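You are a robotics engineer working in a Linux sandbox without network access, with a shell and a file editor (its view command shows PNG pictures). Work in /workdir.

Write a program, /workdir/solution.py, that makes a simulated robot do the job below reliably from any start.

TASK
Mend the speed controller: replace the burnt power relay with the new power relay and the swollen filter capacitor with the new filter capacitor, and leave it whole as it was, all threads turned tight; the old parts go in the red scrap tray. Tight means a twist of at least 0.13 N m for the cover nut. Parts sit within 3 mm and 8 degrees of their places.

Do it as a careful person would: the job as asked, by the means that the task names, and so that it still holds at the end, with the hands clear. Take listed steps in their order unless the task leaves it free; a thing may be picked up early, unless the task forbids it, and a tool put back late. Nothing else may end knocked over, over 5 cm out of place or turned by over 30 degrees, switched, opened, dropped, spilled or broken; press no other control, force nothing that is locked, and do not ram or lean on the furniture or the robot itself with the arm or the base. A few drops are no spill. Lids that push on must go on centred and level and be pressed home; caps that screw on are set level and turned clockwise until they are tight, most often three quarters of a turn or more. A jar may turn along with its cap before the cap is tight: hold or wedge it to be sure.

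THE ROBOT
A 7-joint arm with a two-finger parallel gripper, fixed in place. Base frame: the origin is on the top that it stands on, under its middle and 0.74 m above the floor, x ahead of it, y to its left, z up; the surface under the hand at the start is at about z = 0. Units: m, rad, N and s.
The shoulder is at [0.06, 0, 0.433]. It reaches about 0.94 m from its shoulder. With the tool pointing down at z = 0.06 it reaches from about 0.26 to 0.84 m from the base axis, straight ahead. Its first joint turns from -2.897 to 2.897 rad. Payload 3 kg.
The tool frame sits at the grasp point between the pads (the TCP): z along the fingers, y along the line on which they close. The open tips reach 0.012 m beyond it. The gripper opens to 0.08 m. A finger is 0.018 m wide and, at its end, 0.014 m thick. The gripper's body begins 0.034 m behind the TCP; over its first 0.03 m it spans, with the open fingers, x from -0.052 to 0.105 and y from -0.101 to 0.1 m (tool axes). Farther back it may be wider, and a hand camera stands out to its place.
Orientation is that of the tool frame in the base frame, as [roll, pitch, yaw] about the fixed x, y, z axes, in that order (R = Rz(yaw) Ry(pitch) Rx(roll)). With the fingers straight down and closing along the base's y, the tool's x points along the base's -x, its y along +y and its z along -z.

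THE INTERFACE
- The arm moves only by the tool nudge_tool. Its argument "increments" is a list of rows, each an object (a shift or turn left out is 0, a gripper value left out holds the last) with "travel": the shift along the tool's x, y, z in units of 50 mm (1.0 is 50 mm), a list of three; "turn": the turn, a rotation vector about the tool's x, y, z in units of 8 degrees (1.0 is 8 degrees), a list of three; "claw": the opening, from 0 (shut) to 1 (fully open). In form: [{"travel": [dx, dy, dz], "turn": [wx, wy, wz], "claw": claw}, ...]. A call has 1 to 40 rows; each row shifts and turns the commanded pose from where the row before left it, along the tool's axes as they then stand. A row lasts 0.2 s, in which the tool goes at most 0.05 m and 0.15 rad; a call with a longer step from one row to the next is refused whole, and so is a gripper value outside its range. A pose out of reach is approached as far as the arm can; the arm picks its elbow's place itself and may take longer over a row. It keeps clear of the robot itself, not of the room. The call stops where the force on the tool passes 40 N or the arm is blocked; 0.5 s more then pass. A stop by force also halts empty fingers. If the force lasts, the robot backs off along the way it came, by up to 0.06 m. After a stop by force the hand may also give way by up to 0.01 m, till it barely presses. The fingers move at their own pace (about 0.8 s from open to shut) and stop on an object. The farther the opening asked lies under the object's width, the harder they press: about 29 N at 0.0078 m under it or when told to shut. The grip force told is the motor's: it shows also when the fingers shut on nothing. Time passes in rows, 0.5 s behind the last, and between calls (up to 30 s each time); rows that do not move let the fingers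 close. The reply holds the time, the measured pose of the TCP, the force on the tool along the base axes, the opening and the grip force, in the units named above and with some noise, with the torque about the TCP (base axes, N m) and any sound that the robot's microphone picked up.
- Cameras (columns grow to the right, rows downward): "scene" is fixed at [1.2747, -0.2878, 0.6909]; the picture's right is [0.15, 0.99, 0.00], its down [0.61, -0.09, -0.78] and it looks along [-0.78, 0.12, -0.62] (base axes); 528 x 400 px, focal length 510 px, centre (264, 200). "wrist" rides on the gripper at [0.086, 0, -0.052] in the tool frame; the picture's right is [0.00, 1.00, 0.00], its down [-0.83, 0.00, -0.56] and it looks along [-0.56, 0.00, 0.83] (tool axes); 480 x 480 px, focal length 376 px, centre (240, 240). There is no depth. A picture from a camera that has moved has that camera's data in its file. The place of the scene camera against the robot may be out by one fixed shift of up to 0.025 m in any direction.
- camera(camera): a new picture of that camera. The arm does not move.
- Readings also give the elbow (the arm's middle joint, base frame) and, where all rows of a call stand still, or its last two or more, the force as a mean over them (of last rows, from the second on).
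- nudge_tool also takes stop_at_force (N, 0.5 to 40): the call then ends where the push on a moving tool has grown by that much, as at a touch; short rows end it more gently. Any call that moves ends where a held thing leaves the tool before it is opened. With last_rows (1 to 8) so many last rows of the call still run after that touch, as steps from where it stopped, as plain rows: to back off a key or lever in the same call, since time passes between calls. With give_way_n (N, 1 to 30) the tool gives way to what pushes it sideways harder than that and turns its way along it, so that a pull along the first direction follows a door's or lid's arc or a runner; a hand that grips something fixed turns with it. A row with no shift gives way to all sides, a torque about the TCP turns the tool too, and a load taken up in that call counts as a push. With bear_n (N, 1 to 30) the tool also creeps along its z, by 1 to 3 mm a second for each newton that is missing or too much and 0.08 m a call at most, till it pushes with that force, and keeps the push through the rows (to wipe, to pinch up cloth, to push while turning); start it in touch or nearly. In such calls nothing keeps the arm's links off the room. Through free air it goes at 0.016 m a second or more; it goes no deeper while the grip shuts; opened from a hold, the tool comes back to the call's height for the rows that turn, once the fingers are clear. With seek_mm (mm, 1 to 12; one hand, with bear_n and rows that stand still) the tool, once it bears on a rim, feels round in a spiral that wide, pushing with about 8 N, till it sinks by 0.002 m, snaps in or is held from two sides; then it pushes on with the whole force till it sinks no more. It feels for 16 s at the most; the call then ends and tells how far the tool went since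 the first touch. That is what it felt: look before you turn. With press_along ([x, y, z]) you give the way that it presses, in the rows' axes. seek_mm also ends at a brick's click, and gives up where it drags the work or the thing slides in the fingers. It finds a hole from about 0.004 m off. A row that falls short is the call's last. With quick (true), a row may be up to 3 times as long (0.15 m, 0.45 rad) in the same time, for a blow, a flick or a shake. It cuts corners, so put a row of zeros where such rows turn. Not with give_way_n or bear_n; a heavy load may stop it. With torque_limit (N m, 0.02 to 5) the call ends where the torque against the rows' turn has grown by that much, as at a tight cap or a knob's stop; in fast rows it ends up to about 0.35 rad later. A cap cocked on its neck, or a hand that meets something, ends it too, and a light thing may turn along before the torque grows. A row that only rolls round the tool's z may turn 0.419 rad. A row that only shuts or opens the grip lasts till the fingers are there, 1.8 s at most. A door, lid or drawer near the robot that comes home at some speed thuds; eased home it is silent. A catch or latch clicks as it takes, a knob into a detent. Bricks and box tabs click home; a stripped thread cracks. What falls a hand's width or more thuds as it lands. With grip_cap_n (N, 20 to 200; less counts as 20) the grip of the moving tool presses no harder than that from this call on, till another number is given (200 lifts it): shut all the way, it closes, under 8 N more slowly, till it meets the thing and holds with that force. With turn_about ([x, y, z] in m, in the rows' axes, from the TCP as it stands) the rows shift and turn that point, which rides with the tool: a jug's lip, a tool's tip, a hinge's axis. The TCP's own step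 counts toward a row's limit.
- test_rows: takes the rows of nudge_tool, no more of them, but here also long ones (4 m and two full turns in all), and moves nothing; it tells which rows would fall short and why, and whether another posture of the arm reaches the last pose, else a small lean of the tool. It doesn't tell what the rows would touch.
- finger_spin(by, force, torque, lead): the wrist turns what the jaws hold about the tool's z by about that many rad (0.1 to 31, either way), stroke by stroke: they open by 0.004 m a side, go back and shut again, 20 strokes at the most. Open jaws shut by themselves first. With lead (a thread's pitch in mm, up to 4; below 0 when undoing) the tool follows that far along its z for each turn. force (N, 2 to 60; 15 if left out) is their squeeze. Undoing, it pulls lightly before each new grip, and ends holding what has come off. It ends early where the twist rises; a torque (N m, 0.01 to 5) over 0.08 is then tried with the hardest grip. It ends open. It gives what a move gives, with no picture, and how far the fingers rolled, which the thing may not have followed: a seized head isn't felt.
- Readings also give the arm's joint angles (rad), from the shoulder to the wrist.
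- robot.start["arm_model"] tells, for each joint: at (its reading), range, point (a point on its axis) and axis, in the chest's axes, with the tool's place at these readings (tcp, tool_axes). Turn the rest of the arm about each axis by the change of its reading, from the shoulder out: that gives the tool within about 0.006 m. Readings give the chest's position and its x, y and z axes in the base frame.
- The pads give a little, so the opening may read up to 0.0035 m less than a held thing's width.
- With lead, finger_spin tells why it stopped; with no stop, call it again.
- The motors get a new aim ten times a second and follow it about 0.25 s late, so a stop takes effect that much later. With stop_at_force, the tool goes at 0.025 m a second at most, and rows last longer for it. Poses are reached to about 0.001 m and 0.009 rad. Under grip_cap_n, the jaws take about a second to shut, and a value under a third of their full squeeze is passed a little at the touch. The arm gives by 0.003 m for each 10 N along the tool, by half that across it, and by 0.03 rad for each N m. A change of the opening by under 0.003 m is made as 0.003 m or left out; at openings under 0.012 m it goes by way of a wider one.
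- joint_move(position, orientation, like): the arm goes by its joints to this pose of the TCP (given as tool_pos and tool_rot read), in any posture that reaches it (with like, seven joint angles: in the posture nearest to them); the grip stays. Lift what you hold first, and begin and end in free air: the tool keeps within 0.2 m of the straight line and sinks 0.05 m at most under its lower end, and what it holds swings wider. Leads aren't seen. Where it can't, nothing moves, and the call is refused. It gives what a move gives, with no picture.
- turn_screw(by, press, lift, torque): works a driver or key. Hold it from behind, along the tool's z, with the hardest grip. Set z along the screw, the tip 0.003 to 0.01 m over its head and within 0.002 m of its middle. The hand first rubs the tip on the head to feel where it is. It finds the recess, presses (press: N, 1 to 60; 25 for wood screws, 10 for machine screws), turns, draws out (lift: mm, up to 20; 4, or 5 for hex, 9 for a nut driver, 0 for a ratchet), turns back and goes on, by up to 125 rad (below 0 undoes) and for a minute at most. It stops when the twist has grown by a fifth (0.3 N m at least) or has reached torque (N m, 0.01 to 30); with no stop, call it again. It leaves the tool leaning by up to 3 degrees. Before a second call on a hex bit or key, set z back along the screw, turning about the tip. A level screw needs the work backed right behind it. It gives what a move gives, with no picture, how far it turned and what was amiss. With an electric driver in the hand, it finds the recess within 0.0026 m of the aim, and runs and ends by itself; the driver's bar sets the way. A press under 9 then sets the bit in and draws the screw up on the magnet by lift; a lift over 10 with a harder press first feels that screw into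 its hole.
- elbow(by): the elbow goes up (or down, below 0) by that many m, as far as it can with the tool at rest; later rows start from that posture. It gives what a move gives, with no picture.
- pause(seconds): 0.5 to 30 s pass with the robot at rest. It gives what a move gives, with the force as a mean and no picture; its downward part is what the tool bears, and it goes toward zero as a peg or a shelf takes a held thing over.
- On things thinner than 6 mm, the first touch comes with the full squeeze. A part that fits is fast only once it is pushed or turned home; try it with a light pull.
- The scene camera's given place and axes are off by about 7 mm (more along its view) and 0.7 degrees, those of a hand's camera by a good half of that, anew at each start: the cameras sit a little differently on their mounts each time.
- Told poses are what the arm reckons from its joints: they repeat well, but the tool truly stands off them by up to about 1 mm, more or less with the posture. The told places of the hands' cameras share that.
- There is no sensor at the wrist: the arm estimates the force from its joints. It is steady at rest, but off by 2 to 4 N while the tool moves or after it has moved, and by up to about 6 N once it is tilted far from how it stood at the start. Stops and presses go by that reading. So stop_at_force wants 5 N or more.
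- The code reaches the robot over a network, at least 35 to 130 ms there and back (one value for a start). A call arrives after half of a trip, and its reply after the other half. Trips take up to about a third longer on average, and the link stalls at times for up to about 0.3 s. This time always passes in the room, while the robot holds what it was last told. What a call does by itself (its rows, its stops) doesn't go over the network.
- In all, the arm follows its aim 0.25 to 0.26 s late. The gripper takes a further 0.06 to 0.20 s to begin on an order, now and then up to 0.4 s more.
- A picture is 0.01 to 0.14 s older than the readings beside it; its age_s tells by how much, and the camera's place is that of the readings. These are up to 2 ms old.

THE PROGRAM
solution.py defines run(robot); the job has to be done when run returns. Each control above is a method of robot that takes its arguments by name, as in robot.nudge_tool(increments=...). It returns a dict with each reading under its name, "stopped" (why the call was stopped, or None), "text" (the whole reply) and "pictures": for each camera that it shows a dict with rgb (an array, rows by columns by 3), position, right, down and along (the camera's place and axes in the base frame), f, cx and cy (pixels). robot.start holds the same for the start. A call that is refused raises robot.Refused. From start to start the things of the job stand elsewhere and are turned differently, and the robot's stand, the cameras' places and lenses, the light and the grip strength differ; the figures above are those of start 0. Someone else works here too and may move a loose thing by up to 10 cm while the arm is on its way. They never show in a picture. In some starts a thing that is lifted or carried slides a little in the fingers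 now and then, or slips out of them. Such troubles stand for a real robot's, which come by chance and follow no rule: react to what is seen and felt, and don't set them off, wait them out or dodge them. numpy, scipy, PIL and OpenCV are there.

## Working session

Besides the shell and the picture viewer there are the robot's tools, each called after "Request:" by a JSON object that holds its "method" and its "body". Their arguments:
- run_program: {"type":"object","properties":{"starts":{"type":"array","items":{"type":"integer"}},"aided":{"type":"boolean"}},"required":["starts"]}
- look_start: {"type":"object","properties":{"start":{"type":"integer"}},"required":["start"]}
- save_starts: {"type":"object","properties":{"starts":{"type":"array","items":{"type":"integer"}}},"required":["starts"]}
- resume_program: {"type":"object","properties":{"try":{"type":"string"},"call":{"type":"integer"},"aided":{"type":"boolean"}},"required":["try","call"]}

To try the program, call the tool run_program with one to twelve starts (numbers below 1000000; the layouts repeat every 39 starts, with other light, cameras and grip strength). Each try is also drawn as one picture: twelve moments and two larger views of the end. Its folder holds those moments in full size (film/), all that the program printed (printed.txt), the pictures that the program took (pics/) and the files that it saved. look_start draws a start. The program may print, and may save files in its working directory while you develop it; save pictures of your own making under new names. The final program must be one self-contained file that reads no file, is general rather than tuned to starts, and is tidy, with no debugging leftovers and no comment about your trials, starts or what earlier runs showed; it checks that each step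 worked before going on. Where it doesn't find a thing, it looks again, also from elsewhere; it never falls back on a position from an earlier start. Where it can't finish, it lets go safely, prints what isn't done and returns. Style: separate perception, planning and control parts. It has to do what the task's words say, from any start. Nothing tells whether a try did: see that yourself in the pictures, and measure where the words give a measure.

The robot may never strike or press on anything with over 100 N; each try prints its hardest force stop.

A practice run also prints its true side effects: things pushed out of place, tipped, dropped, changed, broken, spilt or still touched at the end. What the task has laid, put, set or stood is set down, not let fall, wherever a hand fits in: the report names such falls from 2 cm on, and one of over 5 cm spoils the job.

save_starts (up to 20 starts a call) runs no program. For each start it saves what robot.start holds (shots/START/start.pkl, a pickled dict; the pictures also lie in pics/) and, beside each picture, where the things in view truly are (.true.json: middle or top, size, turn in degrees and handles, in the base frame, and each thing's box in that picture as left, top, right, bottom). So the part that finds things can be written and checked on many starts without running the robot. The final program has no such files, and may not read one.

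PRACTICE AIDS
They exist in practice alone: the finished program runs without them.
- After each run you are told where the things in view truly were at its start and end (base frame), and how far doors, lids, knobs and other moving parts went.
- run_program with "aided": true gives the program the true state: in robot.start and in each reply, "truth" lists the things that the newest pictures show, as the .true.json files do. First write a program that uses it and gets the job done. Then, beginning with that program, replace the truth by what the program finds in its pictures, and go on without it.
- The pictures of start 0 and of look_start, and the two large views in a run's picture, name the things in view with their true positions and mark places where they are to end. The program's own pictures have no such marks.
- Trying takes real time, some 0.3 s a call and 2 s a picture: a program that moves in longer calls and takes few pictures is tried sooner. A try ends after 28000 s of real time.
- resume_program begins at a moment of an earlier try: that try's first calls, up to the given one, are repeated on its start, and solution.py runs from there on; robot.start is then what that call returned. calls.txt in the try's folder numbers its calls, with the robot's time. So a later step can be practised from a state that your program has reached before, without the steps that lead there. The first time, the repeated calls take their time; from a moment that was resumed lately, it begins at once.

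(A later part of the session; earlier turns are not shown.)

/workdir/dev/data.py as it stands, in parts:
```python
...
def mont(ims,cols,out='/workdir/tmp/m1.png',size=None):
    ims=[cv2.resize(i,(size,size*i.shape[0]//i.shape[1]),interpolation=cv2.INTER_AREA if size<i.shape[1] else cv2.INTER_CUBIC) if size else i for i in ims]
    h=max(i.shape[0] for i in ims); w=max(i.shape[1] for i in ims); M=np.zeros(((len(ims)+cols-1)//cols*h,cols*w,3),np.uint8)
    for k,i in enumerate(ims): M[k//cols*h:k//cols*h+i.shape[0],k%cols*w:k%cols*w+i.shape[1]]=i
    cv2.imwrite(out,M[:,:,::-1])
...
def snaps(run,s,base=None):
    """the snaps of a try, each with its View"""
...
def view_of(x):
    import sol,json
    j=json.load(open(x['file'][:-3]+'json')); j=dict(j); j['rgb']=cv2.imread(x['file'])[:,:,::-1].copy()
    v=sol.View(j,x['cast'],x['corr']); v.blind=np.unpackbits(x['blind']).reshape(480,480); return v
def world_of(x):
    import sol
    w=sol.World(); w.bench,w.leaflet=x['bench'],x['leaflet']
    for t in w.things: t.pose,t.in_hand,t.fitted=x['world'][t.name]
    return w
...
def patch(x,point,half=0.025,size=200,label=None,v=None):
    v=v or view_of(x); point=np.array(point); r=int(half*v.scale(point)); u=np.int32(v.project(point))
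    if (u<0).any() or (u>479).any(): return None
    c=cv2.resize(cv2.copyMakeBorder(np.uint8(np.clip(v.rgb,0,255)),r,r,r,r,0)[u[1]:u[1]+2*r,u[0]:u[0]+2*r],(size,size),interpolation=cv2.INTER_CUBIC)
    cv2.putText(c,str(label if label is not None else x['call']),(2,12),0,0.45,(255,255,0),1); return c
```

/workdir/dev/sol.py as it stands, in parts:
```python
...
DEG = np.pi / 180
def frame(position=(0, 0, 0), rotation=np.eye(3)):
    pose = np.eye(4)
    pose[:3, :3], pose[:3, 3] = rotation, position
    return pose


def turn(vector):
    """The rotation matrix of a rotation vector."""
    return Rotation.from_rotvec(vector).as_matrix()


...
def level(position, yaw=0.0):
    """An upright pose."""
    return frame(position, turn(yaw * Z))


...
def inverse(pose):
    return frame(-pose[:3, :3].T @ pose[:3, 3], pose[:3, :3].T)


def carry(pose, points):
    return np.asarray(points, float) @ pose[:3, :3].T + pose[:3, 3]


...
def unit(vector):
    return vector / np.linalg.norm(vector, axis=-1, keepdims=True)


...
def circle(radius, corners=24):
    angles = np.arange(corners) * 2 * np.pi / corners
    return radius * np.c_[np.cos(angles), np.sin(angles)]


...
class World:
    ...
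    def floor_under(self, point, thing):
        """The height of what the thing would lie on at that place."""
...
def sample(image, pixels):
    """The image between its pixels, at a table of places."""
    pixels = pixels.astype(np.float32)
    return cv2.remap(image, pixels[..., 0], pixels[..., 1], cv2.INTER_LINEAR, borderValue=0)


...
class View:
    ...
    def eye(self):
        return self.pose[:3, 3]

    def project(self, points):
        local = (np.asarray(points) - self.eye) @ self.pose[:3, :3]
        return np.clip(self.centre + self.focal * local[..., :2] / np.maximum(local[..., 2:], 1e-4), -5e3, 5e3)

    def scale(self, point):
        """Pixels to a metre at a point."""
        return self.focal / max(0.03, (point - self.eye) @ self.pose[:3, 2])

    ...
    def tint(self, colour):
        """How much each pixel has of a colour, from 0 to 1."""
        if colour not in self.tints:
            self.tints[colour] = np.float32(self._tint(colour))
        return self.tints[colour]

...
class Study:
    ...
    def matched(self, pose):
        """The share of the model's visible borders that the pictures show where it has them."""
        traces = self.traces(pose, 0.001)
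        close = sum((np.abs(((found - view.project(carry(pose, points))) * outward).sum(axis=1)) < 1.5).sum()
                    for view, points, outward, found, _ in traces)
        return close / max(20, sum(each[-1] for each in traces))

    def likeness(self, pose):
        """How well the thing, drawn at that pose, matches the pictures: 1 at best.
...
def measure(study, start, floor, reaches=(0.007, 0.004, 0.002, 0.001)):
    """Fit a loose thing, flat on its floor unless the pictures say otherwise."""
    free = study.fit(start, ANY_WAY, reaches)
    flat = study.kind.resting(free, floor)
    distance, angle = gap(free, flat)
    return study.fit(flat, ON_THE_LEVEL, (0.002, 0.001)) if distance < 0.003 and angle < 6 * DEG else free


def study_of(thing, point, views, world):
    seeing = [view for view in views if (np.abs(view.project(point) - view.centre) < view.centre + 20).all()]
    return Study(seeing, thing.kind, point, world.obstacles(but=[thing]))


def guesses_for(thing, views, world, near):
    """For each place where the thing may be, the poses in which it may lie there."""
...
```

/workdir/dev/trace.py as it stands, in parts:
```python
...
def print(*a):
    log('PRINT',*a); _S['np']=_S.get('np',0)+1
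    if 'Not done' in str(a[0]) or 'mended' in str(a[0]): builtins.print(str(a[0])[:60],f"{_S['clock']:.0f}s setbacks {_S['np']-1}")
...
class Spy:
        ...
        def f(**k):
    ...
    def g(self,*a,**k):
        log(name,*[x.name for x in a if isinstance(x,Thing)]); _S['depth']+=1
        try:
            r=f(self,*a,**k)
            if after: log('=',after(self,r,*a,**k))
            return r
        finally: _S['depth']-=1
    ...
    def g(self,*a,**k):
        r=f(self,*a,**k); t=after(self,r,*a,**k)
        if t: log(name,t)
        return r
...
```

```bash
cd /workdir; cat src/50_job.py dev/trace.py dev/data.py dev/t8.py dev/t6.py dev/ed.py dev/sb.sh dev/lg.sh
```

```text
# ------------------------------------------------------------------------------------------------
# The job
# ------------------------------------------------------------------------------------------------

class Repair:
    """The steps of the job. Each may be begun anew from whatever state a setback has left."""

    TRIES = 7

    def __init__(self, robot):
        self.world = World()
        planner = TaskPlanner(Kinematics(robot.start), self.world)
        self.hand = Hand(Arm(robot), planner, self.world)
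        self.scout = Scout(self.hand, robot.start)
        self.mechanic = Mechanic(self.hand, self.scout)

    def steps(self):
        world = self.world
        first, second = world.nuts
        return [("find the controller", self.scout.find_bench),
                ("take off the first nut", lambda: self.take_off(first)),
                ("take off the second nut", lambda: self.take_off(second)),
                ("take off the cover", lambda: self.take_off(world.cover)),
                ("scrap the burnt relay", lambda: self.scrap(world.old_relay)),
                ("fit the new relay", lambda: self.fit(world.new_relay, RELAY_SOCKET, RELAY_PLACE)),
                ("scrap the swollen capacitor", lambda: self.scrap(world.old_capacitor)),
                ("fit the new capacitor", lambda: self.fit(world.new_capacitor, CAPACITOR_SOCKET, CAPACITOR_PLACE)),
                ("put the cover back", self.close),
                ("tighten the first nut", lambda: self.fasten(first, STUD_X)),
                ("tighten the second nut", lambda: self.fasten(second, -STUD_X)),
                ("check the bench", self.check)]

    def take_off(self, thing):
        """Take a nut or the cover off the controller and set it aside."""
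        if thing.fitted and thing.kind is NUT:
            self.mechanic.unscrew(thing)
            self.mechanic.put_down(self.mechanic.parking(thing))
            return
        if thing.fitted:
            self.scout.survey()
        else:
            self.scout.inspect(thing)
        if self.world.on_controller(thing):
            self.mechanic.bring(thing, self.mechanic.parking(thing))

    def scrap(self, part):
        """Lay an old part in the tray."""
        planner = self.hand.planner
        self.scout.survey()
        self.scout.require(self.world.tray)
        if not part.fitted:
            self.scout.inspect(part)
        if not self.world.in_tray(part.pose):
            spots = planner.tray_spots(part)
            self.mechanic.bring(part, lambda grasp: planner.goals_on(spots, part.kind, grasp))

    def fit(self, part, socket, place):
        if not part.fitted:
            self.mechanic.plug_in(part, socket, place)

    def close(self):
        if not self.world.cover.fitted:
            self.scout.survey()
            self.mechanic.refit_cover()

    def fasten(self, nut, stud_x):
        if nut.fitted:
            strokes = self.mechanic.come_to_nut(nut, undoing=False)
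        else:
            strokes = self.mechanic.start_nut(nut, stud_x)
        self.mechanic.tighten(nut, strokes)

    def check(self):
        for part in (self.world.old_relay, self.world.old_capacitor):
            self.scrap(part)

    def attempt(self, name, step):
        """Try a step until it works, a limited number of times; tell whether it did."""
        for tries in range(self.TRIES):
            try:
                if tries:
                    self.mechanic.let_go()
                step()
                return True
            except Setback as setback:
                print(f"{name}: {setback}")
        return False

    def carry_out(self):
        """Do all steps; give the names of those that are not done."""
        steps = self.steps()
        while steps and self.attempt(*steps[0]):
            steps.pop(0)
        return [name for name, _ in steps]


def run(robot):
    repair = Repair(robot)
    left = repair.carry_out()
    if left:
        repair.attempt("let go", repair.mechanic.let_go)
    print("Not done: " + "; ".join(left) if left else "The controller is mended.")


# ---- development tail ----
import pickle,os,sys,time,traceback,copy,builtins
RESUME=None
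STOP_AFTER=None
_L=open('log.txt','w',buffering=1); _S=dict(calls=0,clock=0,truth={},depth=0,snaps=[],rep=None,last=None)
np.set_printoptions(precision=1,suppress=True,linewidth=200)
def log(*a): builtins.print(f"{_S['calls']:4d} {_S['clock']:6.1f} "+'  '*_S['depth']+' '.join(str(x) for x in a),file=_L)
def print(*a):
    log('PRINT',*a); _S['np']=_S.get('np',0)+1
    if 'Not done' in str(a[0]) or 'mended' in str(a[0]): builtins.print(str(a[0])[:60],f"{_S['clock']:.0f}s setbacks {_S['np']-1}")
NAMES={'cover':'vented cover','first nut':'cover nut','second nut':'cover nut','burnt relay':'burnt power relay','swollen capacitor':'swollen filter capacitor','new relay':'new power relay','new capacitor':'new filter capacitor','scrap tray':'scrap tray'}
class Spy:
    def __init__(s,r): s.r=r; s.start=r.start; s.Refused=r.Refused
    def __getattr__(s,n):
        def f(**k):
            try: rep=getattr(s.r,n)(**k)
            except s.r.Refused as e: log('! REFUSED',n,str(e)[:80],k if n=='joint_move' else ''); raise
            _S['calls']+=1; _S['clock']=rep.get('clock',_S['clock'])
            if n=='camera': _S['truth']=rep.get('truth') or []
            else:
                _S['last']=rep
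                if rep['stopped'] or rep.get('heard') or 'short' in rep['text']: log('!',n,(rep['stopped'] or '')[:70],rep.get('heard') or '','SHORT '+rep['text'][:200] if 'short' in rep['text'] else '','F',rep['wrist_force'],'z',rep['tool_pos'][2],'o',rep['opening'])
            return rep
        return f
def B(p):
    w=_S['rep'].world
    if p is None: return 'None'
    if w.bench is None: return str(p[:3,3]*1000)
    l=inverse(w.bench)@p; return f'{l[:3,3]*1000} up{np.degrees(np.arccos(np.clip(l[2,2],-1,1))):.0f} yaw{yaw_of(l)/DEG:.0f}'
def err(th,pose=None):
    pose=pose if pose is not None else (th.pose if th.in_hand is None else _S['rep'].hand.arm.pose@th.in_hand)
    if pose is None: return f'{th.name} LOST'
    c=[t for t in _S['truth'] if t['name']==NAMES[th.name]]
    if not c: return f'{th.name} {B(pose)}'
    p=pose[:3,3]+(0.007*pose[:3,2] if th.kind is COVER else 0); t=min(c,key=lambda t:np.linalg.norm(p-t['centre']))
    return f"{th.name} {B(pose)} err{(p-t['centre'])*1000} t{t['tilt']}"
def wrap(cls,name,after=None):
    f=getattr(cls,name)
    def g(self,*a,**k):
        log(name,*[x.name for x in a if isinstance(x,Thing)]); _S['depth']+=1
        try:
            r=f(self,*a,**k)
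            if after: log('=',after(self,r,*a,**k))
            return r
        finally: _S['depth']-=1
    setattr(cls,name,g)
def post(cls,name,after):
    f=getattr(cls,name)
    def g(self,*a,**k):
        r=f(self,*a,**k); t=after(self,r,*a,**k)
        if t: log(name,t)
        return r
    setattr(cls,name,g)
def _snap(s,v):
    w=s.world; _S['snaps'].append(dict(call=_S['calls'],by=[f.name for f in traceback.extract_stack() if f.name not in ('g','<lambda>')][-7:-1],tool=s.arm.pose,q=s.arm.posture,opening=s.arm.opening,truth=_S['truth'],cast=s.cast,corr=s.correction,blind=np.packbits(v.blind),
        world={t.name:(t.pose,t.in_hand,t.fitted) for t in w.things},bench=w.bench,leaflet=w.leaflet))
post(Scout,'snap',_snap)
post(Study,'matched',lambda s,r,p:_S.update(m=round(r,2)))
for n in ('pick','put_down','lay_better','let_go','plug_in','refit_cover','unscrew','start_nut','tighten','take_upright'): wrap(Mechanic,n)
wrap(Scout,'find_bench',lambda s,r:f"{s.correction[:3,3]*1000} m{_S['m']} cast {s.cast.round(2).tolist()}")
post(Scout,'take_stock',lambda s,r,v:' | '.join(err(t) for t in s.world.loose()))
wrap(Scout,'inspect',lambda s,r,t:err(t))
post(Scout,'recheck',lambda s,r,t:f"{err(t)} m{_S['m']}")
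post(Scout,'measure_load',lambda s,r:(lambda t:f"{t.in_hand[:3,3]*1000} pitch{np.degrees(np.arctan2(t.in_hand[0,2],-t.in_hand[2,2])):.1f} m{r:.2f} {err(t)}")(s.world.held()))
post(Scout,'measure_fixture',lambda s,r,k,p,*a:f"{B(r)} moved {None if r is None else (r-p)[:3,3]*1000} m{_S['m']}")
post(Hand,'lower',lambda s,r,g,*a,**k:f"left {r*1000:.1f} off{(s.arm.pose-g)[:2,3]*1000} F{s.arm.force}")
post(Hand,'grip',lambda s,r,t,g:f"o{s.arm.opening} f{_S['last']['finger_force']} tilt{np.degrees(np.arcsin(s.arm.pose[2,0])):.0f} askew{g.askew/DEG:.0f} planned{g.in_hand[:3,3]*1000}")
post(Hand,'release',lambda s,r:f"{B(s.arm.pose)}")
post(Mechanic,'mean_twist',lambda s,r,*a:f"{r:.3f}")
post(Mechanic,'pull',lambda s,r:f"{r}")
post(Mechanic,'stroke',lambda s,r,k,p,a,b:f"{b:.1f} off{(s.arm.pose-s.arm.aim)[:3,3]*1000} F{s.arm.force} T{s.arm.twist} o{s.arm.opening}")
post(TaskPlanner,'strokes',lambda s,r,*a:f"tilt{r.tilt/DEG:.0f} span{r.span:.1f}")
post(Mechanic,'resisting_twist',lambda s,r,*a:f"{r:.3f}")
_iw=is_worn
def is_worn(p,v):
    x=_iw(p,v); log('worn',x); return x
NUTLOG=True
_st=Mechanic.stroke
def stroke(s,k,p,a,b):
    _st(s,k,p,a,b)
    if NUTLOG and b<0:
        s.arm.picture('scene'); c=[t for t in _S['truth'] if t['name']=='cover nut' and np.linalg.norm(p-t['centre'])<0.02]
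        log('  nut',[(t['centre'][2],t['yaw'],t['tilt']) for t in c])
        _S['k']=_S.get('k',0)+1
        if _S['k']==4:
            s.resisting_twist(k,p)
Mechanic.stroke=stroke
_ti=Mechanic.tighten
def tighten(s,*a): _S['k']=0; return _ti(s,*a)
Mechanic.tighten=tighten
_ls=lettering_side
def lettering_side(r,v):
    x=_ls(r,v); log('lettering',round(float(x),4)); return x
_attempt=Repair.attempt
def attempt(self,name,step):
    arm=self.hand.arm; r=arm.robot; arm.robot=None; pickle.dump(self,open(f"state{_S['calls']}.pkl",'wb')) if False else pickle.dump(dict(things={t.name:(t.pose,t.in_hand,t.fitted) for t in self.world.things},w={k:getattr(self.world,k) for k in ('bench','leaflet','bare_table')},cast=self.scout.cast,corr=self.scout.correction,mount=self.scout.told_mount,aim=arm.aim,step=name,start=_S['start']),open(f"state{_S['calls']}.pkl",'wb')); arm.robot=r
    log('STEP',name); _S['depth']=1
    try: ok=_attempt(self,name,step)
    finally: _S['depth']=0; pickle.dump(_S['snaps'],open('snaps.pkl','wb'))
    if name==STOP_AFTER: raise SystemExit
    return ok
Repair.attempt=attempt
def run(robot):
    spy=Spy(robot); st=None
    if RESUME:
        import glob
        st=pickle.load(open(f'/workdir/runs/{RESUME[0]}/state{RESUME[1]}.pkl','rb')); _S['calls']=RESUME[1]; spy.start=st['start']
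    _S['start']=spy.start
    rep=_S['rep']=Repair(spy)
    if st:
        for t in rep.world.things: t.pose,t.in_hand,t.fitted=st['things'][t.name]
        for k,v in st['w'].items(): setattr(rep.world,k,v)
        rep.world.chart=bench_chart(rep.world.bench,0.003); rep.scout.cast,rep.scout.correction=st['cast'],st['corr']; rep.hand.arm.aim=st['aim']; rep.hand.arm.rest()
        steps=rep.steps(); steps=steps[[n for n,_ in steps].index(st['step']):]; rep.steps=lambda:steps
    try:
        left=rep.carry_out()
        if left: rep.attempt('let go',rep.mechanic.let_go)
        print("Not done: " + "; ".join(left) if left else "The controller is mended.")
    except SystemExit: pass
    except Exception: log(traceback.format_exc()); builtins.print('CRASH',traceback.format_exc()[-300:])
import pickle,glob,numpy as np,cv2
def load(run,s): return pickle.load(open(glob.glob(f'/workdir/runs/{run:03d}_start{s}/**/data.pkl',recursive=True)[0],'rb'))
def mont(ims,cols,out='/workdir/tmp/m1.png',size=None):
    ims=[cv2.resize(i,(size,size*i.shape[0]//i.shape[1]),interpolation=cv2.INTER_AREA if size<i.shape[1] else cv2.INTER_CUBIC) if size else i for i in ims]
    h=max(i.shape[0] for i in ims); w=max(i.shape[1] for i in ims); M=np.zeros(((len(ims)+cols-1)//cols*h,cols*w,3),np.uint8)
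    for k,i in enumerate(ims): M[k//cols*h:k//cols*h+i.shape[0],k%cols*w:k%cols*w+i.shape[1]]=i
    cv2.imwrite(out,M[:,:,::-1])
def overlay(view,kind,pose,im=None,col=(255,255,0),z=1):
    import sol
    if im is None: im=cv2.resize(np.uint8(np.clip(view.rgb,0,255)),None,fx=z,fy=z,interpolation=cv2.INTER_CUBIC)
    for solid,c in kind.marks:
        e=solid.border(sol.carry(sol.inverse(pose),view.eye),c)
        for a,b in (view.project(sol.carry(pose,e))+0.5)*z-0.5: cv2.line(im,np.int32(a*16),np.int32(b*16),col,1,cv2.LINE_AA,4)
    return im
def crop(view,kind,pose,half=0.025,size=200):
    c=view.project(pose[:3,3]); r=half*view.scale(pose[:3,3]); z=max(1,int(round(size/(2*r))))
    im=overlay(view,kind,pose,z=z); P=int(r*z)+2; im=cv2.copyMakeBorder(im,P,P,P,P,0); u,v=np.clip(np.int32(c*z),0,479*z)
    return cv2.resize(im[v:v+2*P,u:u+2*P],(size,size))
def snaps(run,s,base=None):
    """the snaps of a try, each with its View"""
    import sol,json
    d=base or f'/workdir/runs/{run:03d}_start{s}'
    S=pickle.load(open(d+'/snaps.pkl','rb')); fs=sorted(glob.glob(d+'/pics/*_wrist.png'),key=lambda f:int(f.split('/')[-1].split('_')[0]))
    fs=[f for f in fs if not f.endswith('/000_wrist.png')]
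    for x,f in zip(S,fs):
        x['file']=f
    return S
def view_of(x):
    import sol,json
    j=json.load(open(x['file'][:-3]+'json')); j=dict(j); j['rgb']=cv2.imread(x['file'])[:,:,::-1].copy()
    v=sol.View(j,x['cast'],x['corr']); v.blind=np.unpackbits(x['blind']).reshape(480,480); return v
def world_of(x):
    import sol
    w=sol.World(); w.bench,w.leaflet=x['bench'],x['leaflet']
    for t in w.things: t.pose,t.in_hand,t.fitted=x['world'][t.name]
    return w
def rebuild(run,s,call):
    """world, planner, snap at the last snap up to that call"""
    import sol
    d=f'/workdir/runs/{run:03d}_start{s}'
    x=[x for x in snaps(run,s) if x['call']<=call][-1]
    st=pickle.load(open(sorted(glob.glob(d+'/state*.pkl'),key=lambda f:int(f.split('state')[-1][:-4]))[1],'rb'))
    w=world_of(x); w.chart=sol.bench_chart(w.bench,0.003); w.bare_table=st['w']['bare_table']
    return w,sol.TaskPlanner(sol.Kinematics(st['start']),w),x,st
NAMES={'cover':'vented cover','first nut':'cover nut','second nut':'cover nut','burnt relay':'burnt power relay','swollen capacitor':'swollen filter capacitor','new relay':'new power relay','new capacitor':'new filter capacitor','scrap tray':'scrap tray'}
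def patch(x,point,half=0.025,size=200,label=None,v=None):
    v=v or view_of(x); point=np.array(point); r=int(half*v.scale(point)); u=np.int32(v.project(point))
    if (u<0).any() or (u>479).any(): return None
    c=cv2.resize(cv2.copyMakeBorder(np.uint8(np.clip(v.rgb,0,255)),r,r,r,r,0)[u[1]:u[1]+2*r,u[0]:u[0]+2*r],(size,size),interpolation=cv2.INTER_CUBIC)
    cv2.putText(c,str(label if label is not None else x['call']),(2,12),0,0.45,(255,255,0),1); return c
from data import *
from sol import *
import sys
np.set_printoptions(precision=1,suppress=True)
def test(run,s,lo,hi,name,near=False):
    S=[x for x in snaps(run,s) if lo<=x['call']<=hi]; w=world_of(S[-1]); views=[view_of(x) for x in S]
    t=[t for t in w.things if t.name==name][0]
    trs=[q for x in S for q in x['truth'] if q['name']==NAMES[name]]
    if name.endswith('nut'): trs=sorted(trs,key=lambda q:-q['tilt'])
    tr=trs[0]
    for o in w.things:
        if o.name in ('swollen capacitor',) and o is not t and not o.fitted: o.pose=level(np.array([q for x in S for q in x['truth'] if q['name']==NAMES[o.name]][0]['centre']))
    t.pose=None; p=look_for(t,views,w,np.array(tr['centre']) if near else None)
    if p is None: print(s,lo,name,'LOST'); return
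    t.pose=p; st=study_of(t,t.place,views,w)
    print(s,lo,name,len(views),(p[:3,3]-tr['centre'])*1000,f"up{np.degrees(np.arccos(p[2,2])):.0f}/{tr['tilt']} l{st.likeness(p)[0]:.2f} m{st.matched(p):.2f} gone",has_gone(t,views,w), 'worn',is_worn(t,views) if t.upright and t.kind is not NUT else '', p[:3,2])
for a in ((0,805,815),(3,899,908),(7,856,865),(11,789,798)): test(21,*a,'swollen capacitor'); test(21,*a,'burnt relay')
test(21,2,401,411,'new capacitor')
test(21,9,558,570,'first nut'); test(21,9,570,580,'first nut'); test(21,8,205,230,'second nut'); test(21,4,562,571,'first nut',True); test(21,4,645,660,'first nut')
test(20,27,397,403,'new capacitor'); test(20,13,348,357,'new relay',True)
from data import *
from sol import *
np.set_printoptions(precision=3,suppress=True,linewidth=150)
def show(P,q0,q1,op):
    qs=np.linspace(q0,q1,21); ps=P.kinematics.forward(qs)[0][:,:3,3]
    d=unit(ps[-1]-ps[0]); dev=np.linalg.norm(np.cross(ps-ps[0],d),axis=1).max()
    print('  from',ps[0],q0,'\n  to  ',ps[-1],q1,'dev',round(dev,3),'sink',round(min(ps[0,2],ps[-1,2])-ps[:,2].min(),3),'room',round(P.sweep_room(q0,q1,op),4))
def go(P,x,goal):
    q=P.kinematics.solve([x['tool']])[0][0]
    try:
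        for pose,q1 in P.route(q,goal,x['opening']): show(P,q,q1,x['opening']); q=q1
    except Setback as e:
        print(e); show(P,q,P.kinematics.solve([goal])[0][0],x['opening'])
w,P,x,st=rebuild(21,10,550); q=P.kinematics.solve([x['tool']])[0][0]
print('10 survey'); go(P,x,P.viewpoint(carry(w.bench,(0.28,-0.03,0.01)),0.4,q,st['mount']@st['corr'],(17,26,34)))
w,P,x,st=rebuild(21,10,546); g=Grasp(w.cover.in_hand,0.04,Z)
print('10 seat'); go(P,x,shifted(g.tool(w.bench@frame((0,0,COVER_SEAT))),0.075*Z))
for s,c in ((6,269),(6,283),(4,283),(4,581),(4,621)):
    w,P,x,st=rebuild(21,s,c); L=w.held(); 
    up=unit(np.round(L.in_hand[:3,:3].T@np.array([0,0,0])+Z))
    g=Grasp(L.in_hand,0.028 if L.kind is RELAY else 0.022,Z)
    cost,goal=P.best_goal(L,g,P.goals_on(P.spots(L),L.kind,g))
    print(s,c,L.name,cost); go(P,x,shifted(g.tool(goal),0.035*Z))
def sub(p,a,b,n=1):
    p='/workdir/'+p; s=open(p).read(); assert a in s,(p,a); open(p,'w').write(s.replace(a,b) if n==0 else s.replace(a,b,n))
def between(p,a,b,new):
    p='/workdir/'+p; s=open(p).read(); i=s.index(a); j=s.index(b,i) if b else len(s); open(p,'w').write(s[:i]+new+s[j:])
#!/bin/bash
# sb.sh run: setbacks of all starts of a run
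for d in $(ls -d /workdir/runs/$(printf %03d $1)_start* | sort -V); do echo "== ${d##*_}"; grep -E 'PRINT|Traceback' $d/log.txt | sed 's/  */ /g; s/PRINT //' | awk '{k=$0; sub(/^ ?[0-9]+ [0-9.]+ /,"",k); if(k==p){n++}else{if(p!="")print c" "substr(p,1,110)(n>1?" x"n:""); p=k;n=1;c=$1}} END{print c" "substr(p,1,60)(n>1?" x"n:"")}' | grep -v 'is mended'; done
#!/bin/bash
# lg.sh run start from to [width]
f=$(printf "/workdir/runs/%03d_start%d/log.txt" $1 $2)
awk -v a=${3:-0} -v b=${4:-99999} '$1>=a && $1<=b' $f | sed 's/stopped in row [0-9]*: the force on the tool changed by as much as was aske*d*/touch/; s/nudge_tool //; s/  */ /g; s/\[ /[/g' | grep -v "${SKIP:-^$}" | cut -c1-${5:-150}
```

```bash
cd /workdir/dev; ./mk.sh trace.py >/dev/null 2>&1 || ./mk.sh dev/trace.py; cat mk.sh; cat > t9.py <<'E'
from data import *
from sol import *
ims=[]
for run,s,lo,hi in ((21,9,558,580),(21,8,205,240)):
    for x in snaps(run,s):
        if lo<=x['call']<=hi:
            for t in x['truth']:
                if t['name']=='cover nut' and t['tilt']>150:
                    v=view_of(x); p=np.array(t['centre']); pose=frame(p,turn(np.pi*X))
                    c=patch(x,p,0.018,170,v=v)
                    if c is None: continue
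                    r=int(0.018*v.scale(p)); u=np.int32(v.project(p))
                    tt=cv2.resize(cv2.copyMakeBorder(np.uint8(v.tint('red')*255),r,r,r,r,0)[u[1]:u[1]+2*r,u[0]:u[0]+2*r],(170,170),interpolation=cv2.INTER_NEAREST)
                    ims.append(np.vstack([c,np.dstack([tt]*3)]))
print(len(ims)); mont(ims[:18],9)
E
python t9.py
```

```text
#!/bin/bash
# mk.sh [tail]: build dev/sol.py (pure) and solution.py (pure + tail)
cd /workdir; cat src/[0-9]*.py > dev/sol.py; cat dev/sol.py $1 > solution.py; python3 -m pyflakes dev/sol.py 2>/dev/null | head
11
```

View /workdir/tmp/m1.png

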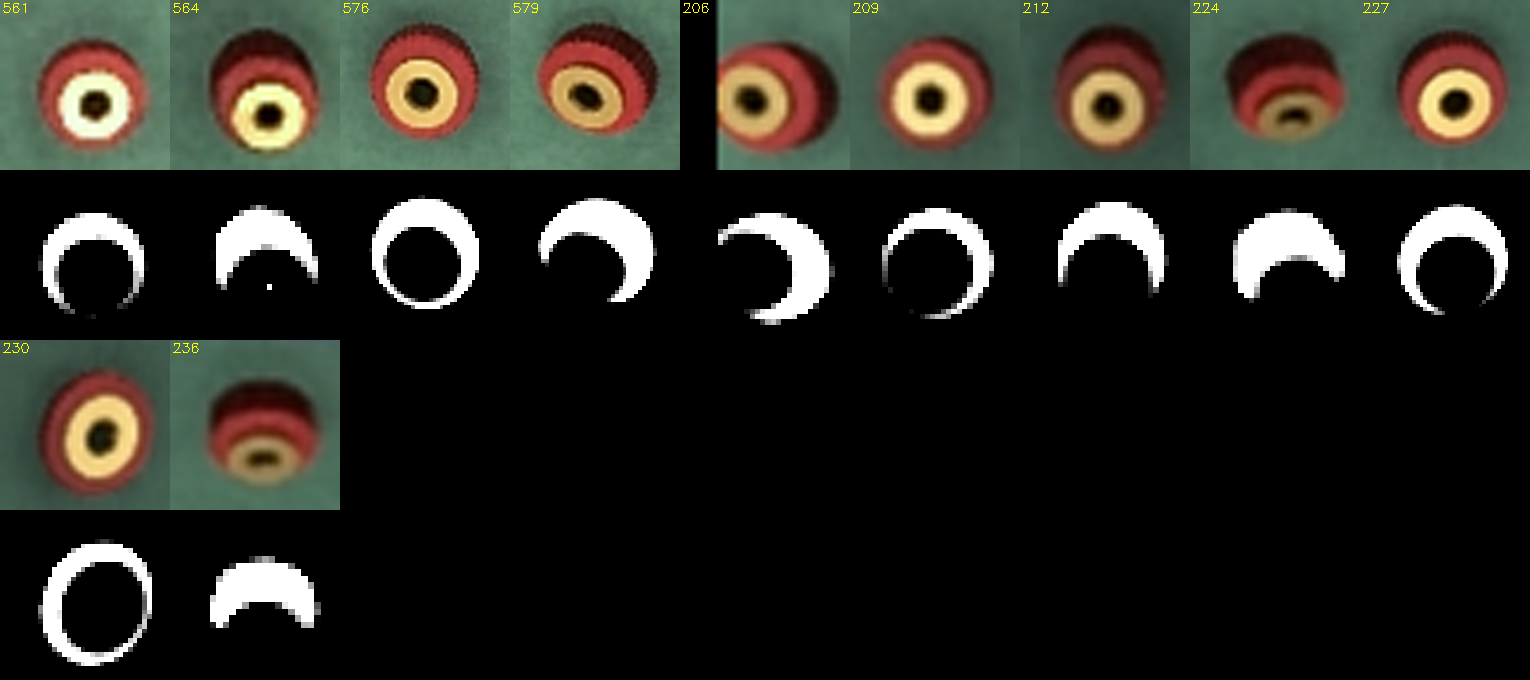

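```bash
cd /workdir/dev; cat > t9.py <<'E'
from data import *
from sol import *
ims=[]
for run,s in [(21,s) for s in range(12)]:
    n=0
    for x in snaps(run,s):
        for t in x['truth']:
            if t['name']=='cover nut' and 60<t['tilt']<120 and not any(v[1] is not None for k,v in x['world'].items() if 'nut' in k):
                v=view_of(x); p=np.array(t['centre'])
                if v.scale(p)<1700: continue
                c=patch(x,p,0.018,190,v=v,label=f"{s}:{x['call']}")
                if c is not None and n<8: ims.append(c); n+=1
print(len(ims)); mont(ims[:24],8)
E
python t9.py
```

```text
8
```

View /workdir/tmp/m1.png

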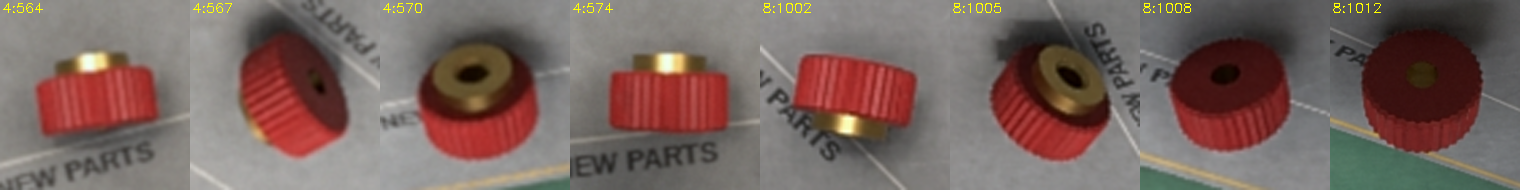

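```bash
cd /workdir/dev; cat > t9.py <<'E'
from data import *
from sol import *
np.set_printoptions(precision=1,suppress=True)
for run,s,lo,hi,name in ((21,9,558,570,'first nut'),(21,9,570,580,'first nut'),(21,8,205,215,'second nut'),(21,8,220,240,'second nut')):
    S=[x for x in snaps(run,s) if lo<=x['call']<=hi]; w=world_of(S[-1]); views=[view_of(x) for x in S]
    t=[t for t in w.things if t.name==name][0]
    tr=sorted([q for x in S for q in x['truth'] if q['name']=='cover nut'],key=lambda q:-q['tilt'])[0]
    p=np.array(tr['centre']); t.pose=None
    st=study_of(t,p,views,w)
    print(s,lo,len(st.sights),carry(inverse(w.bench),p)*1000,'floor',w.floor_under(p,t),[ (o.name, None if o.pose is None else carry(inverse(w.bench),o.place)*1000) for o in w.nuts])
    for nm,R in (('down',turn(np.pi*X)),('up',np.eye(3))):
        pose=frame(p,R); f=measure(st,pose,w.floor_under(p,t))
        print('  ',nm,np.round(st.likeness(pose),2).tolist(),'fit',(f[:3,3]-p)*1000,f[2,2].round(2),np.round(st.likeness(f),2).tolist(),round(st.matched(f),2))
    print('  guesses',[(g[0][:3,3]-p)*1000 for g in guesses_for(t,views,w,None)])
E
python t9.py
```

```text
9 558 2 [331.1  -0.6   7. ] floor 0.0 [('first nut', None), ('second nut', array([339.3, -69.5,   6.5]))]
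   down [0.5299999713897705, 1.090000033378601] fit [-1.4 -2.3 -0.5] -1.0 [0.5600000023841858, 1.100000023841858] 0.62
   up [0.3700000047683716, 1.100000023841858] fit [-0.4 -1.1 -0.5] 1.0 [0.3499999940395355, 1.090000033378601] 0.54
  guesses [array([ 9.7, 10.2, -0.5])]
9 570 2 [331.1  -0.6   7. ] floor 0.0 [('first nut', None), ('second nut', array([339.3, -69.5,   6.5]))]
   down [0.6800000071525574, 1.0700000524520874] fit [-0.6 -0.8 -0.5] -1.0 [0.7699999809265137, 1.0700000524520874] 0.88
   up [0.4000000059604645, 1.059999942779541] fit [-1.8 -0.1 -0.5] 1.0 [0.49000000953674316, 1.0700000524520874] 0.7
  guesses [array([-13.6,   3.9,  -0.5])]
8 205 3 [  65.6 -160.8    7. ] floor 0.0 [('first nut', array([339.8,   9.6,   6.5])), ('second nut', None)]
   down [0.5899999737739563, 1.090000033378601] fit [-1.   1.  -0.5] -1.0 [0.5799999833106995, 1.090000033378601] 0.74
   up [0.36000001430511475, 1.100000023841858] fit [-0.8  0.5 -0.5] 1.0 [0.36000001430511475, 1.1100000143051147] 0.58
  guesses [array([-3.2, -8.6, -0.5])]
8 220 5 [  65.6 -160.8    7. ] floor 0.0 [('first nut', array([339.8,   9.6,   6.5])), ('second nut', None)]
   down [0.5699999928474426, 1.100000023841858] fit [-0.3  1.7 -0.5] -1.0 [0.6499999761581421, 1.1100000143051147] 0.84
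   up [0.4399999976158142, 1.090000033378601] fit [-0.5  1.  -0.5] 1.0 [0.44999998807907104, 1.1200000047683716] 0.69
  guesses [array([-18. , -15. ,  -0.5]), array([ 15.9, -10.7,  -0.5])]
```

```bash
cd /workdir/dev; cat > t10.py <<'E'
from data import *
from sol import *
np.set_printoptions(precision=0,suppress=True)
for s in range(12):
    S=snaps(21,s); x=[x for x in S if x['world']['cover'][2]==False and x['world']['cover'][1] is None][0]
    w=world_of(x); I=inverse(w.bench)
    print(s,'robot',carry(I,(0,0,0))[:2]*1000,' '.join(f"{t.name.split()[0][:3]+t.name.split()[-1][:3]}{carry(I,t.place)[:2]*1000}" for t in w.things[:6] if t.pose is not None))
E
python t10.py; python slides.py 21 | head -40; ls /workdir/start0/pics
```

```text
0 robot [660. 235.] covcov[ 380. -131.] scrtra[189.  34.] firnut[  60. -170.] secnut[140. -90.] newrel[-109.    6.] newcap[ 217. -118.]
1 robot [762. 231.] covcov[430. -90.] scrtra[204. -11.] firnut[ 140. -170.] secnut[340.  10.] newrel[  31. -143.] newcap[ 248. -120.]
2 robot [710. 234.] covcov[ 419. -101.] scrtra[183.  45.] firnut[260. -30.] secnut[140. -90.] newrel[56. 87.] newcap[ 239. -117.]
3 robot [660. 134.] covcov[-150.   21.] scrtra[190.  35.] firnut[ 100. -170.] secnut[ 320. -170.] newrel[ 26. -88.] newcap[ 203. -106.]
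4 robot [ 660. -165.] covcov[360.  71.] scrtra[190.  35.] firnut[  60. -170.] secnut[ -21. -170.] newrel[-76. -88.] newcap[ 189. -108.]
5 robot [710.  83.] covcov[ 382. -125.] scrtra[234.   3.] firnut[139.  70.] secnut[-10. -98.] newrel[-69. -99.] newcap[229. -93.]
6 robot [710. 233.] covcov[ 380. -119.] scrtra[190.  35.] firnut[ 180. -170.] secnut[ 100. -170.] newrel[109. -64.] newcap[210. -52.]
7 robot [710. 133.] covcov[ 390. -111.] scrtra[197.  -0.] firnut[ 100. -170.] secnut[ 300. -170.] newrel[  -4. -129.] newcap[ 183. -100.]
8 robot [760. 185.] covcov[439. -60.] scrtra[202.  15.] firnut[340.  10.] secnut[  65. -161.] newrel[114. -79.] newcap[ 245. -123.]
9 robot [759. 185.] covcov[439. -71.] scrtra[221.  -3.] firnut[340.  10.] secnut[340. -71.] newrel[ 173. -127.] newcap[ 234. -145.]
10 robot [661. 184.] covcov[360. -81.] scrtra[190.  35.] firnut[260. -90.] secnut[  80. -169.] newrel[-125.   -5.] newcap[107. -30.]
11 robot [660.  84.] covcov[-160.   20.] scrtra[225.  28.] firnut[ 160. -171.] secnut[ 280. -170.] newrel[  48. -149.] newcap[205. -76.]
start0 f29.2 n13 242 new relay slid[ 5.2  0.3 -0.9] 2s | 380 new capacitor slid[-2.   0.4  2.1] 2s
start1 f24.0 n4 
start2 f23.3 n9 179 cover slid[-0.7 -0.1  4. ] 10s | 266 new relay slid[ 3.2  0.5 -1.6] 3s | 397 OUT new capacitor joint_move z0.0547 6s
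start3 f35.0 n14 
start4 f26.8 n13 149 OUT second nut nudge_tool z0.0256 6s | 519 cover slid[-1.1 -0.1  6.4] 8s | 551 first nut slid[-2.1  1.2  2.9] 3s | 625 first nut slid[-2.8  0.   5.8] 54s | 641 OUT first nut joint_move z0.2369 75s
start5 f26.5 n16 148 OUT second nut joint_move z0.0963 2s | 194 cover slid[5.1 0.3 0.8] 10s | 531 OUT cover joint_move z0.17 6s | 776 OUT second nut joint_move z0.051 6s
start6 f24.4 n14 332 new relay slid[0.1 0.1 3.8] 11s | 547 cover slid[ 0.4 -0.1  5.3] 8s
start7 f28.8 n13 
start8 f32.7 n15 199 OUT second nut joint_move z0.0884 3s
start9 f31.3 n11 328 new relay slid[-0.1  0.1  3.2] 15s | 554 OUT first nut joint_move z0.0774 6s
start10 f26.2 n12 
start11 f30.5 n12 
000_scene.json
000_scene.png
000_wrist.json
000_wrist.png
```

View /workdir/start0/pics/000_scene.png

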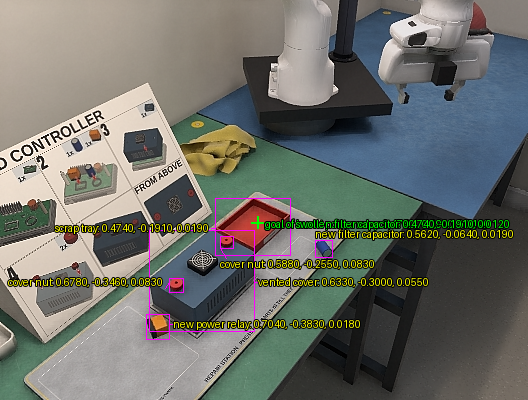

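```bash
cd /workdir/dev; cat > t9.py <<'E'
from data import *
from sol import *
np.set_printoptions(precision=0,suppress=True)
ims=[]
for x in snaps(21,4):
    if 642<=x['call']<=720:
        for t in x['truth']:
            if t['name']=='cover nut' and 40<t['tilt']<70:
                v=view_of(x); p=np.array(t['centre'])
                c=patch(x,p,0.05,300,v=v)
                if c is None or len(ims)>=5: continue
                ims.append(c)
mont(ims,5)
# hue statistics: nut tops vs tray floor
for s in range(12):
    out={'nut':[],'tray':[]}
    for x in snaps(21,s)[:30]:
        v=view_of(x)
        for t in x['truth']:
            p=np.array(t['centre'])
            if t['name']=='cover nut' and t['tilt']<5: pts=p+np.c_[circle(0.007,8),np.full(8,0.0065)]; k='nut'
            elif t['name']=='scrap tray': pts=p+np.c_[circle(0.02,8),np.full(8,-0.007)]; k='tray'
            else: continue
            u=v.project(pts)
            if (u>5).all() and (u<474).all() and not sample(np.float32(v.blind),u[None]).any() and sample(v.tint('red'),u[None]).min()>0.9:
                c=np.median(sample(v.rgb,u[None])[0],axis=0); out[k].append([*c,100*(c[1]-c[2])/(c[0]-c[2]),100*c[2]/c[0]])
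    print(s,[ (k,np.median(o,axis=0),np.percentile(np.array(o)[:,3],[5,95])) for k,o in out.items() if o])
E
python t9.py
```

```text
Traceback (most recent call last):
  File "/workdir/dev/t9.py", line 20, in <module>
    p=np.array(t['centre'])
               ~^^^^^^^^^^
KeyError: 'centre'
```

View /workdir/tmp/m1.png

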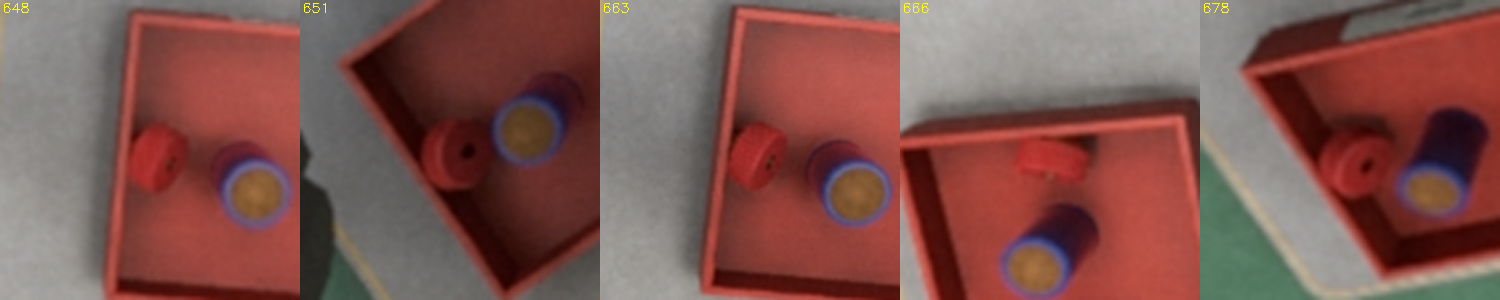

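```bash
cd /workdir/dev; cat > t9.py <<'E'
from data import *
from sol import *
np.set_printoptions(precision=0,suppress=True)
ims=[]
for s in (0,3,7,11,5,8):
    n=0
    for x in snaps(21,s)[::-1]:
        pose,ih,fit=x['world']['burnt relay']
        for t in x['truth']:
            if t['name']=='burnt power relay' and ih is None and not fit and n<3:
                v=view_of(x); p=np.array(t['centre'])
                c=patch(x,p,0.028,170,v=v,label=f"{s}:{x['call']}")
                if c is None: continue
                r=int(0.028*v.scale(p)); u=np.int32(v.project(p))
                if (u<r).any() or (u>479-r).any() or v.blind[u[1],u[0]]: continue
                tt=cv2.resize(np.uint8(np.dstack([v.tint('orange'),v.tint('orange'),np.maximum(v.tint('orange'),0.6*v.tint('black'))])*255)[u[1]-r:u[1]+r,u[0]-r:u[0]+r],(170,170),interpolation=cv2.INTER_NEAREST)
                ims.append(np.vstack([c,tt])); n+=1
mont(ims,9)
E
python t9.py
```

```text
(no output)
```

View /workdir/tmp/m1.png

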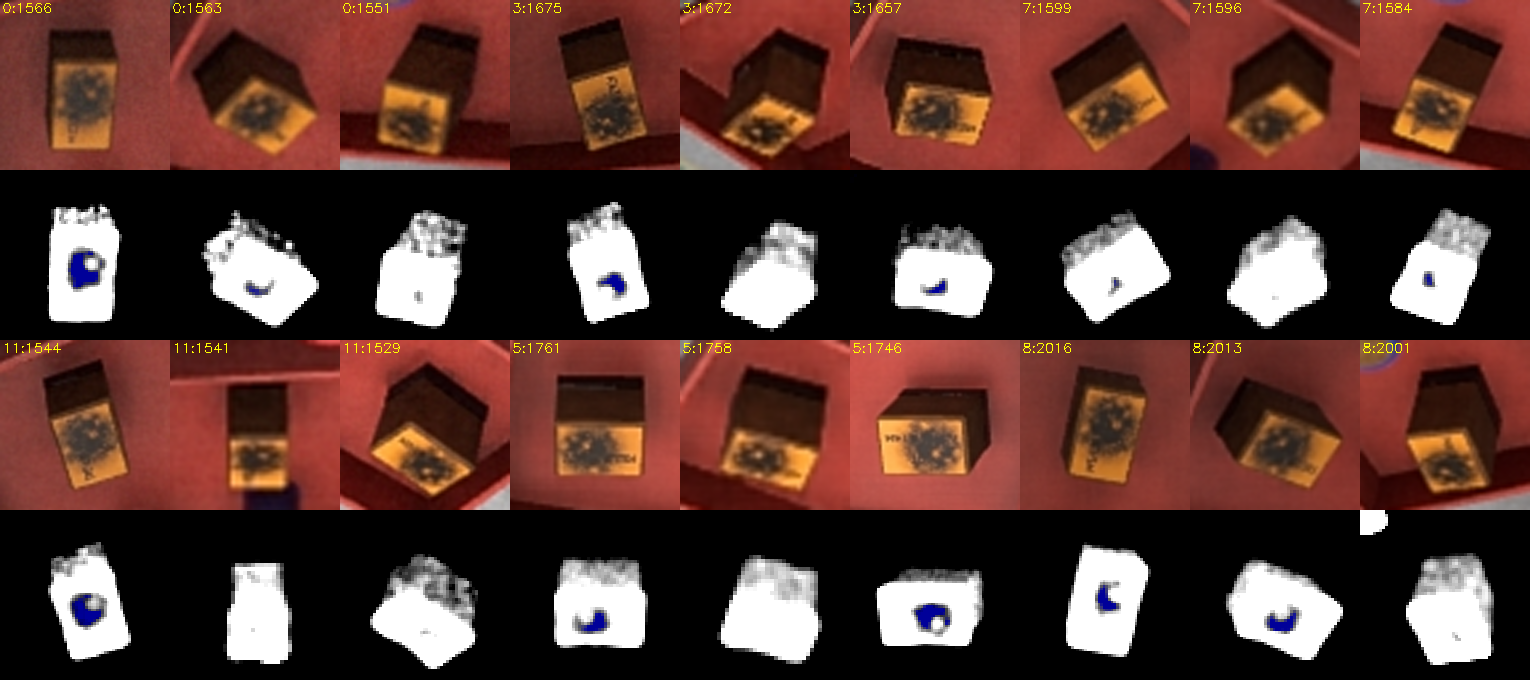

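```bash
cd /workdir/dev; cat > t9.py <<'E'
from data import *
from sol import *
np.set_printoptions(precision=0,suppress=True)
def stats(L):
    if not L: return '-'
    a=np.array(L); w=100*(a[:,1]-a[:,2])/np.maximum(a[:,0]-a[:,2],1); s=100*(a[:,0]-a[:,2])/(a[:,0]+6)
    return f"{np.median(a,axis=0)} w{np.percentile(w,[10,50,90])} s{np.percentile(s,[10,50,90])}"
for s in (0,3,7,11,5,8):
    out={k:[] for k in ('old side','old base','new side','new base','wall')}
    for x in snaps(21,s)[::3]:
        v=None
        for t in x['truth']:
            nm={'burnt power relay':'old','new power relay':'new','scrap tray':'wall'}.get(t['name'])
            if not nm or t['tilt']>3: continue
            key={'old':'burnt relay','new':'new relay','wall':'scrap tray'}[nm]
            if x['world'][key][1] is not None or x['world'][key][2]: continue
            v=v or view_of(x); P=level(np.array(t['centre']),t['yaw']*DEG); e=carry(inverse(P),v.eye)
            sm=cv2.GaussianBlur(v.rgb,(0,0),0.7)
            for n,h in ((X,0),(-X,0),(Y,1),(-Y,1)):
                if nm=='wall':
                    p=-n*((0.063,0.048)[h]-0.004)+0.003*Z; todo=[('wall',p)]
                else: p=n*(0.014,0.01)[h]; todo=[(nm+' side',p+0.004*Z),(nm+' base',p-0.0105*Z)]
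                if unit(e-p)@n<0.5: continue
                for k,q in todo:
                    u=v.project(carry(P,q))
                    if (u>3).all() and (u<476).all() and not v.blind[int(u[1]),int(u[0])]: out[k].append(sample(sm,u[None,None])[0,0])
    print(s); [print('   ',k,len(o),stats(o)) for k,o in out.items()]
E
python t9.py
```

```text
0
    old side 10 [27. 12.  7.] w[23. 27. 30.] s[60. 62. 69.]
    old base 10 [7. 2. 2.] w[-18.  -0.  12.] s[30. 41. 66.]
    new side 1 [70. 39.  6.] w[52. 52. 52.] s[84. 84. 84.]
    new base 1 [4. 4. 3.] w[110. 110. 110.] s[13. 13. 13.]
    wall 54 [61. 13. 10.] w[-1482.     6.     8.] s[-8. 80. 82.]
3
    old side 42 [43. 17.  9.] w[22. 26. 29.] s[68. 70. 72.]
    old base 43 [27.  6.  5.] w[0. 5. 8.] s[58. 63. 71.]
    new side 1 [77. 47. 20.] w[47. 47. 47.] s[69. 69. 69.]
    new base 1 [9. 7. 8.] w[-76. -76. -76.] s[4. 4. 4.]
    wall 78 [54. 10.  7.] w[ 3.  6. 17.] s[70. 80. 84.]
7
    old side 34 [48. 20. 10.] w[25. 26. 29.] s[66. 70. 73.]
    old base 35 [40.  8.  6.] w[ 2.  6. 10.] s[53. 72. 75.]
    new side 1 [69. 42. 16.] w[48. 48. 48.] s[70. 70. 70.]
    new base 1 [11. 10. 10.] w[71. 71. 71.] s[6. 6. 6.]
    wall 41 [75. 15. 11.] w[-2327.     6.    32.] s[-16.  80.  81.]
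11
    old side 5 [46. 16.  8.] w[24. 26. 28.] s[65. 70. 73.]
    old base 5 [21.  5.  4.] w[-9.  6. 13.] s[47. 55. 73.]
    new side 1 [100.  61.  17.] w[53. 53. 53.] s[79. 79. 79.]
    new base 1 [ 9. 12. 10.] w[171. 171. 171.] s[-3. -3. -3.]
    wall 60 [60. 11.  8.] w[-1.  6.  9.] s[73. 79. 82.]
5
    old side 16 [48. 24. 13.] w[27. 30. 32.] s[62. 65. 67.]
    old base 18 [29.  9.  8.] w[2. 5. 8.] s[49. 60. 68.]
    new side 1 [110.  67.  29.] w[47. 47. 47.] s[70. 70. 70.]
    new base 1 [19. 18. 19.] w[-43. -43. -43.] s[1. 1. 1.]
    wall 23 [86. 21. 16.] w[-3.  6. 12.] s[58. 75. 78.]
8
    old side 43 [47. 19.  9.] w[26. 27. 32.] s[68. 71. 73.]
    old base 43 [23.  5.  4.] w[2. 5. 9.] s[54. 67. 72.]
    new side 0 -
    new base 0 -
    wall 66 [87. 20. 15.] w[ 6.  8. 41.] s[66. 78. 80.]
```

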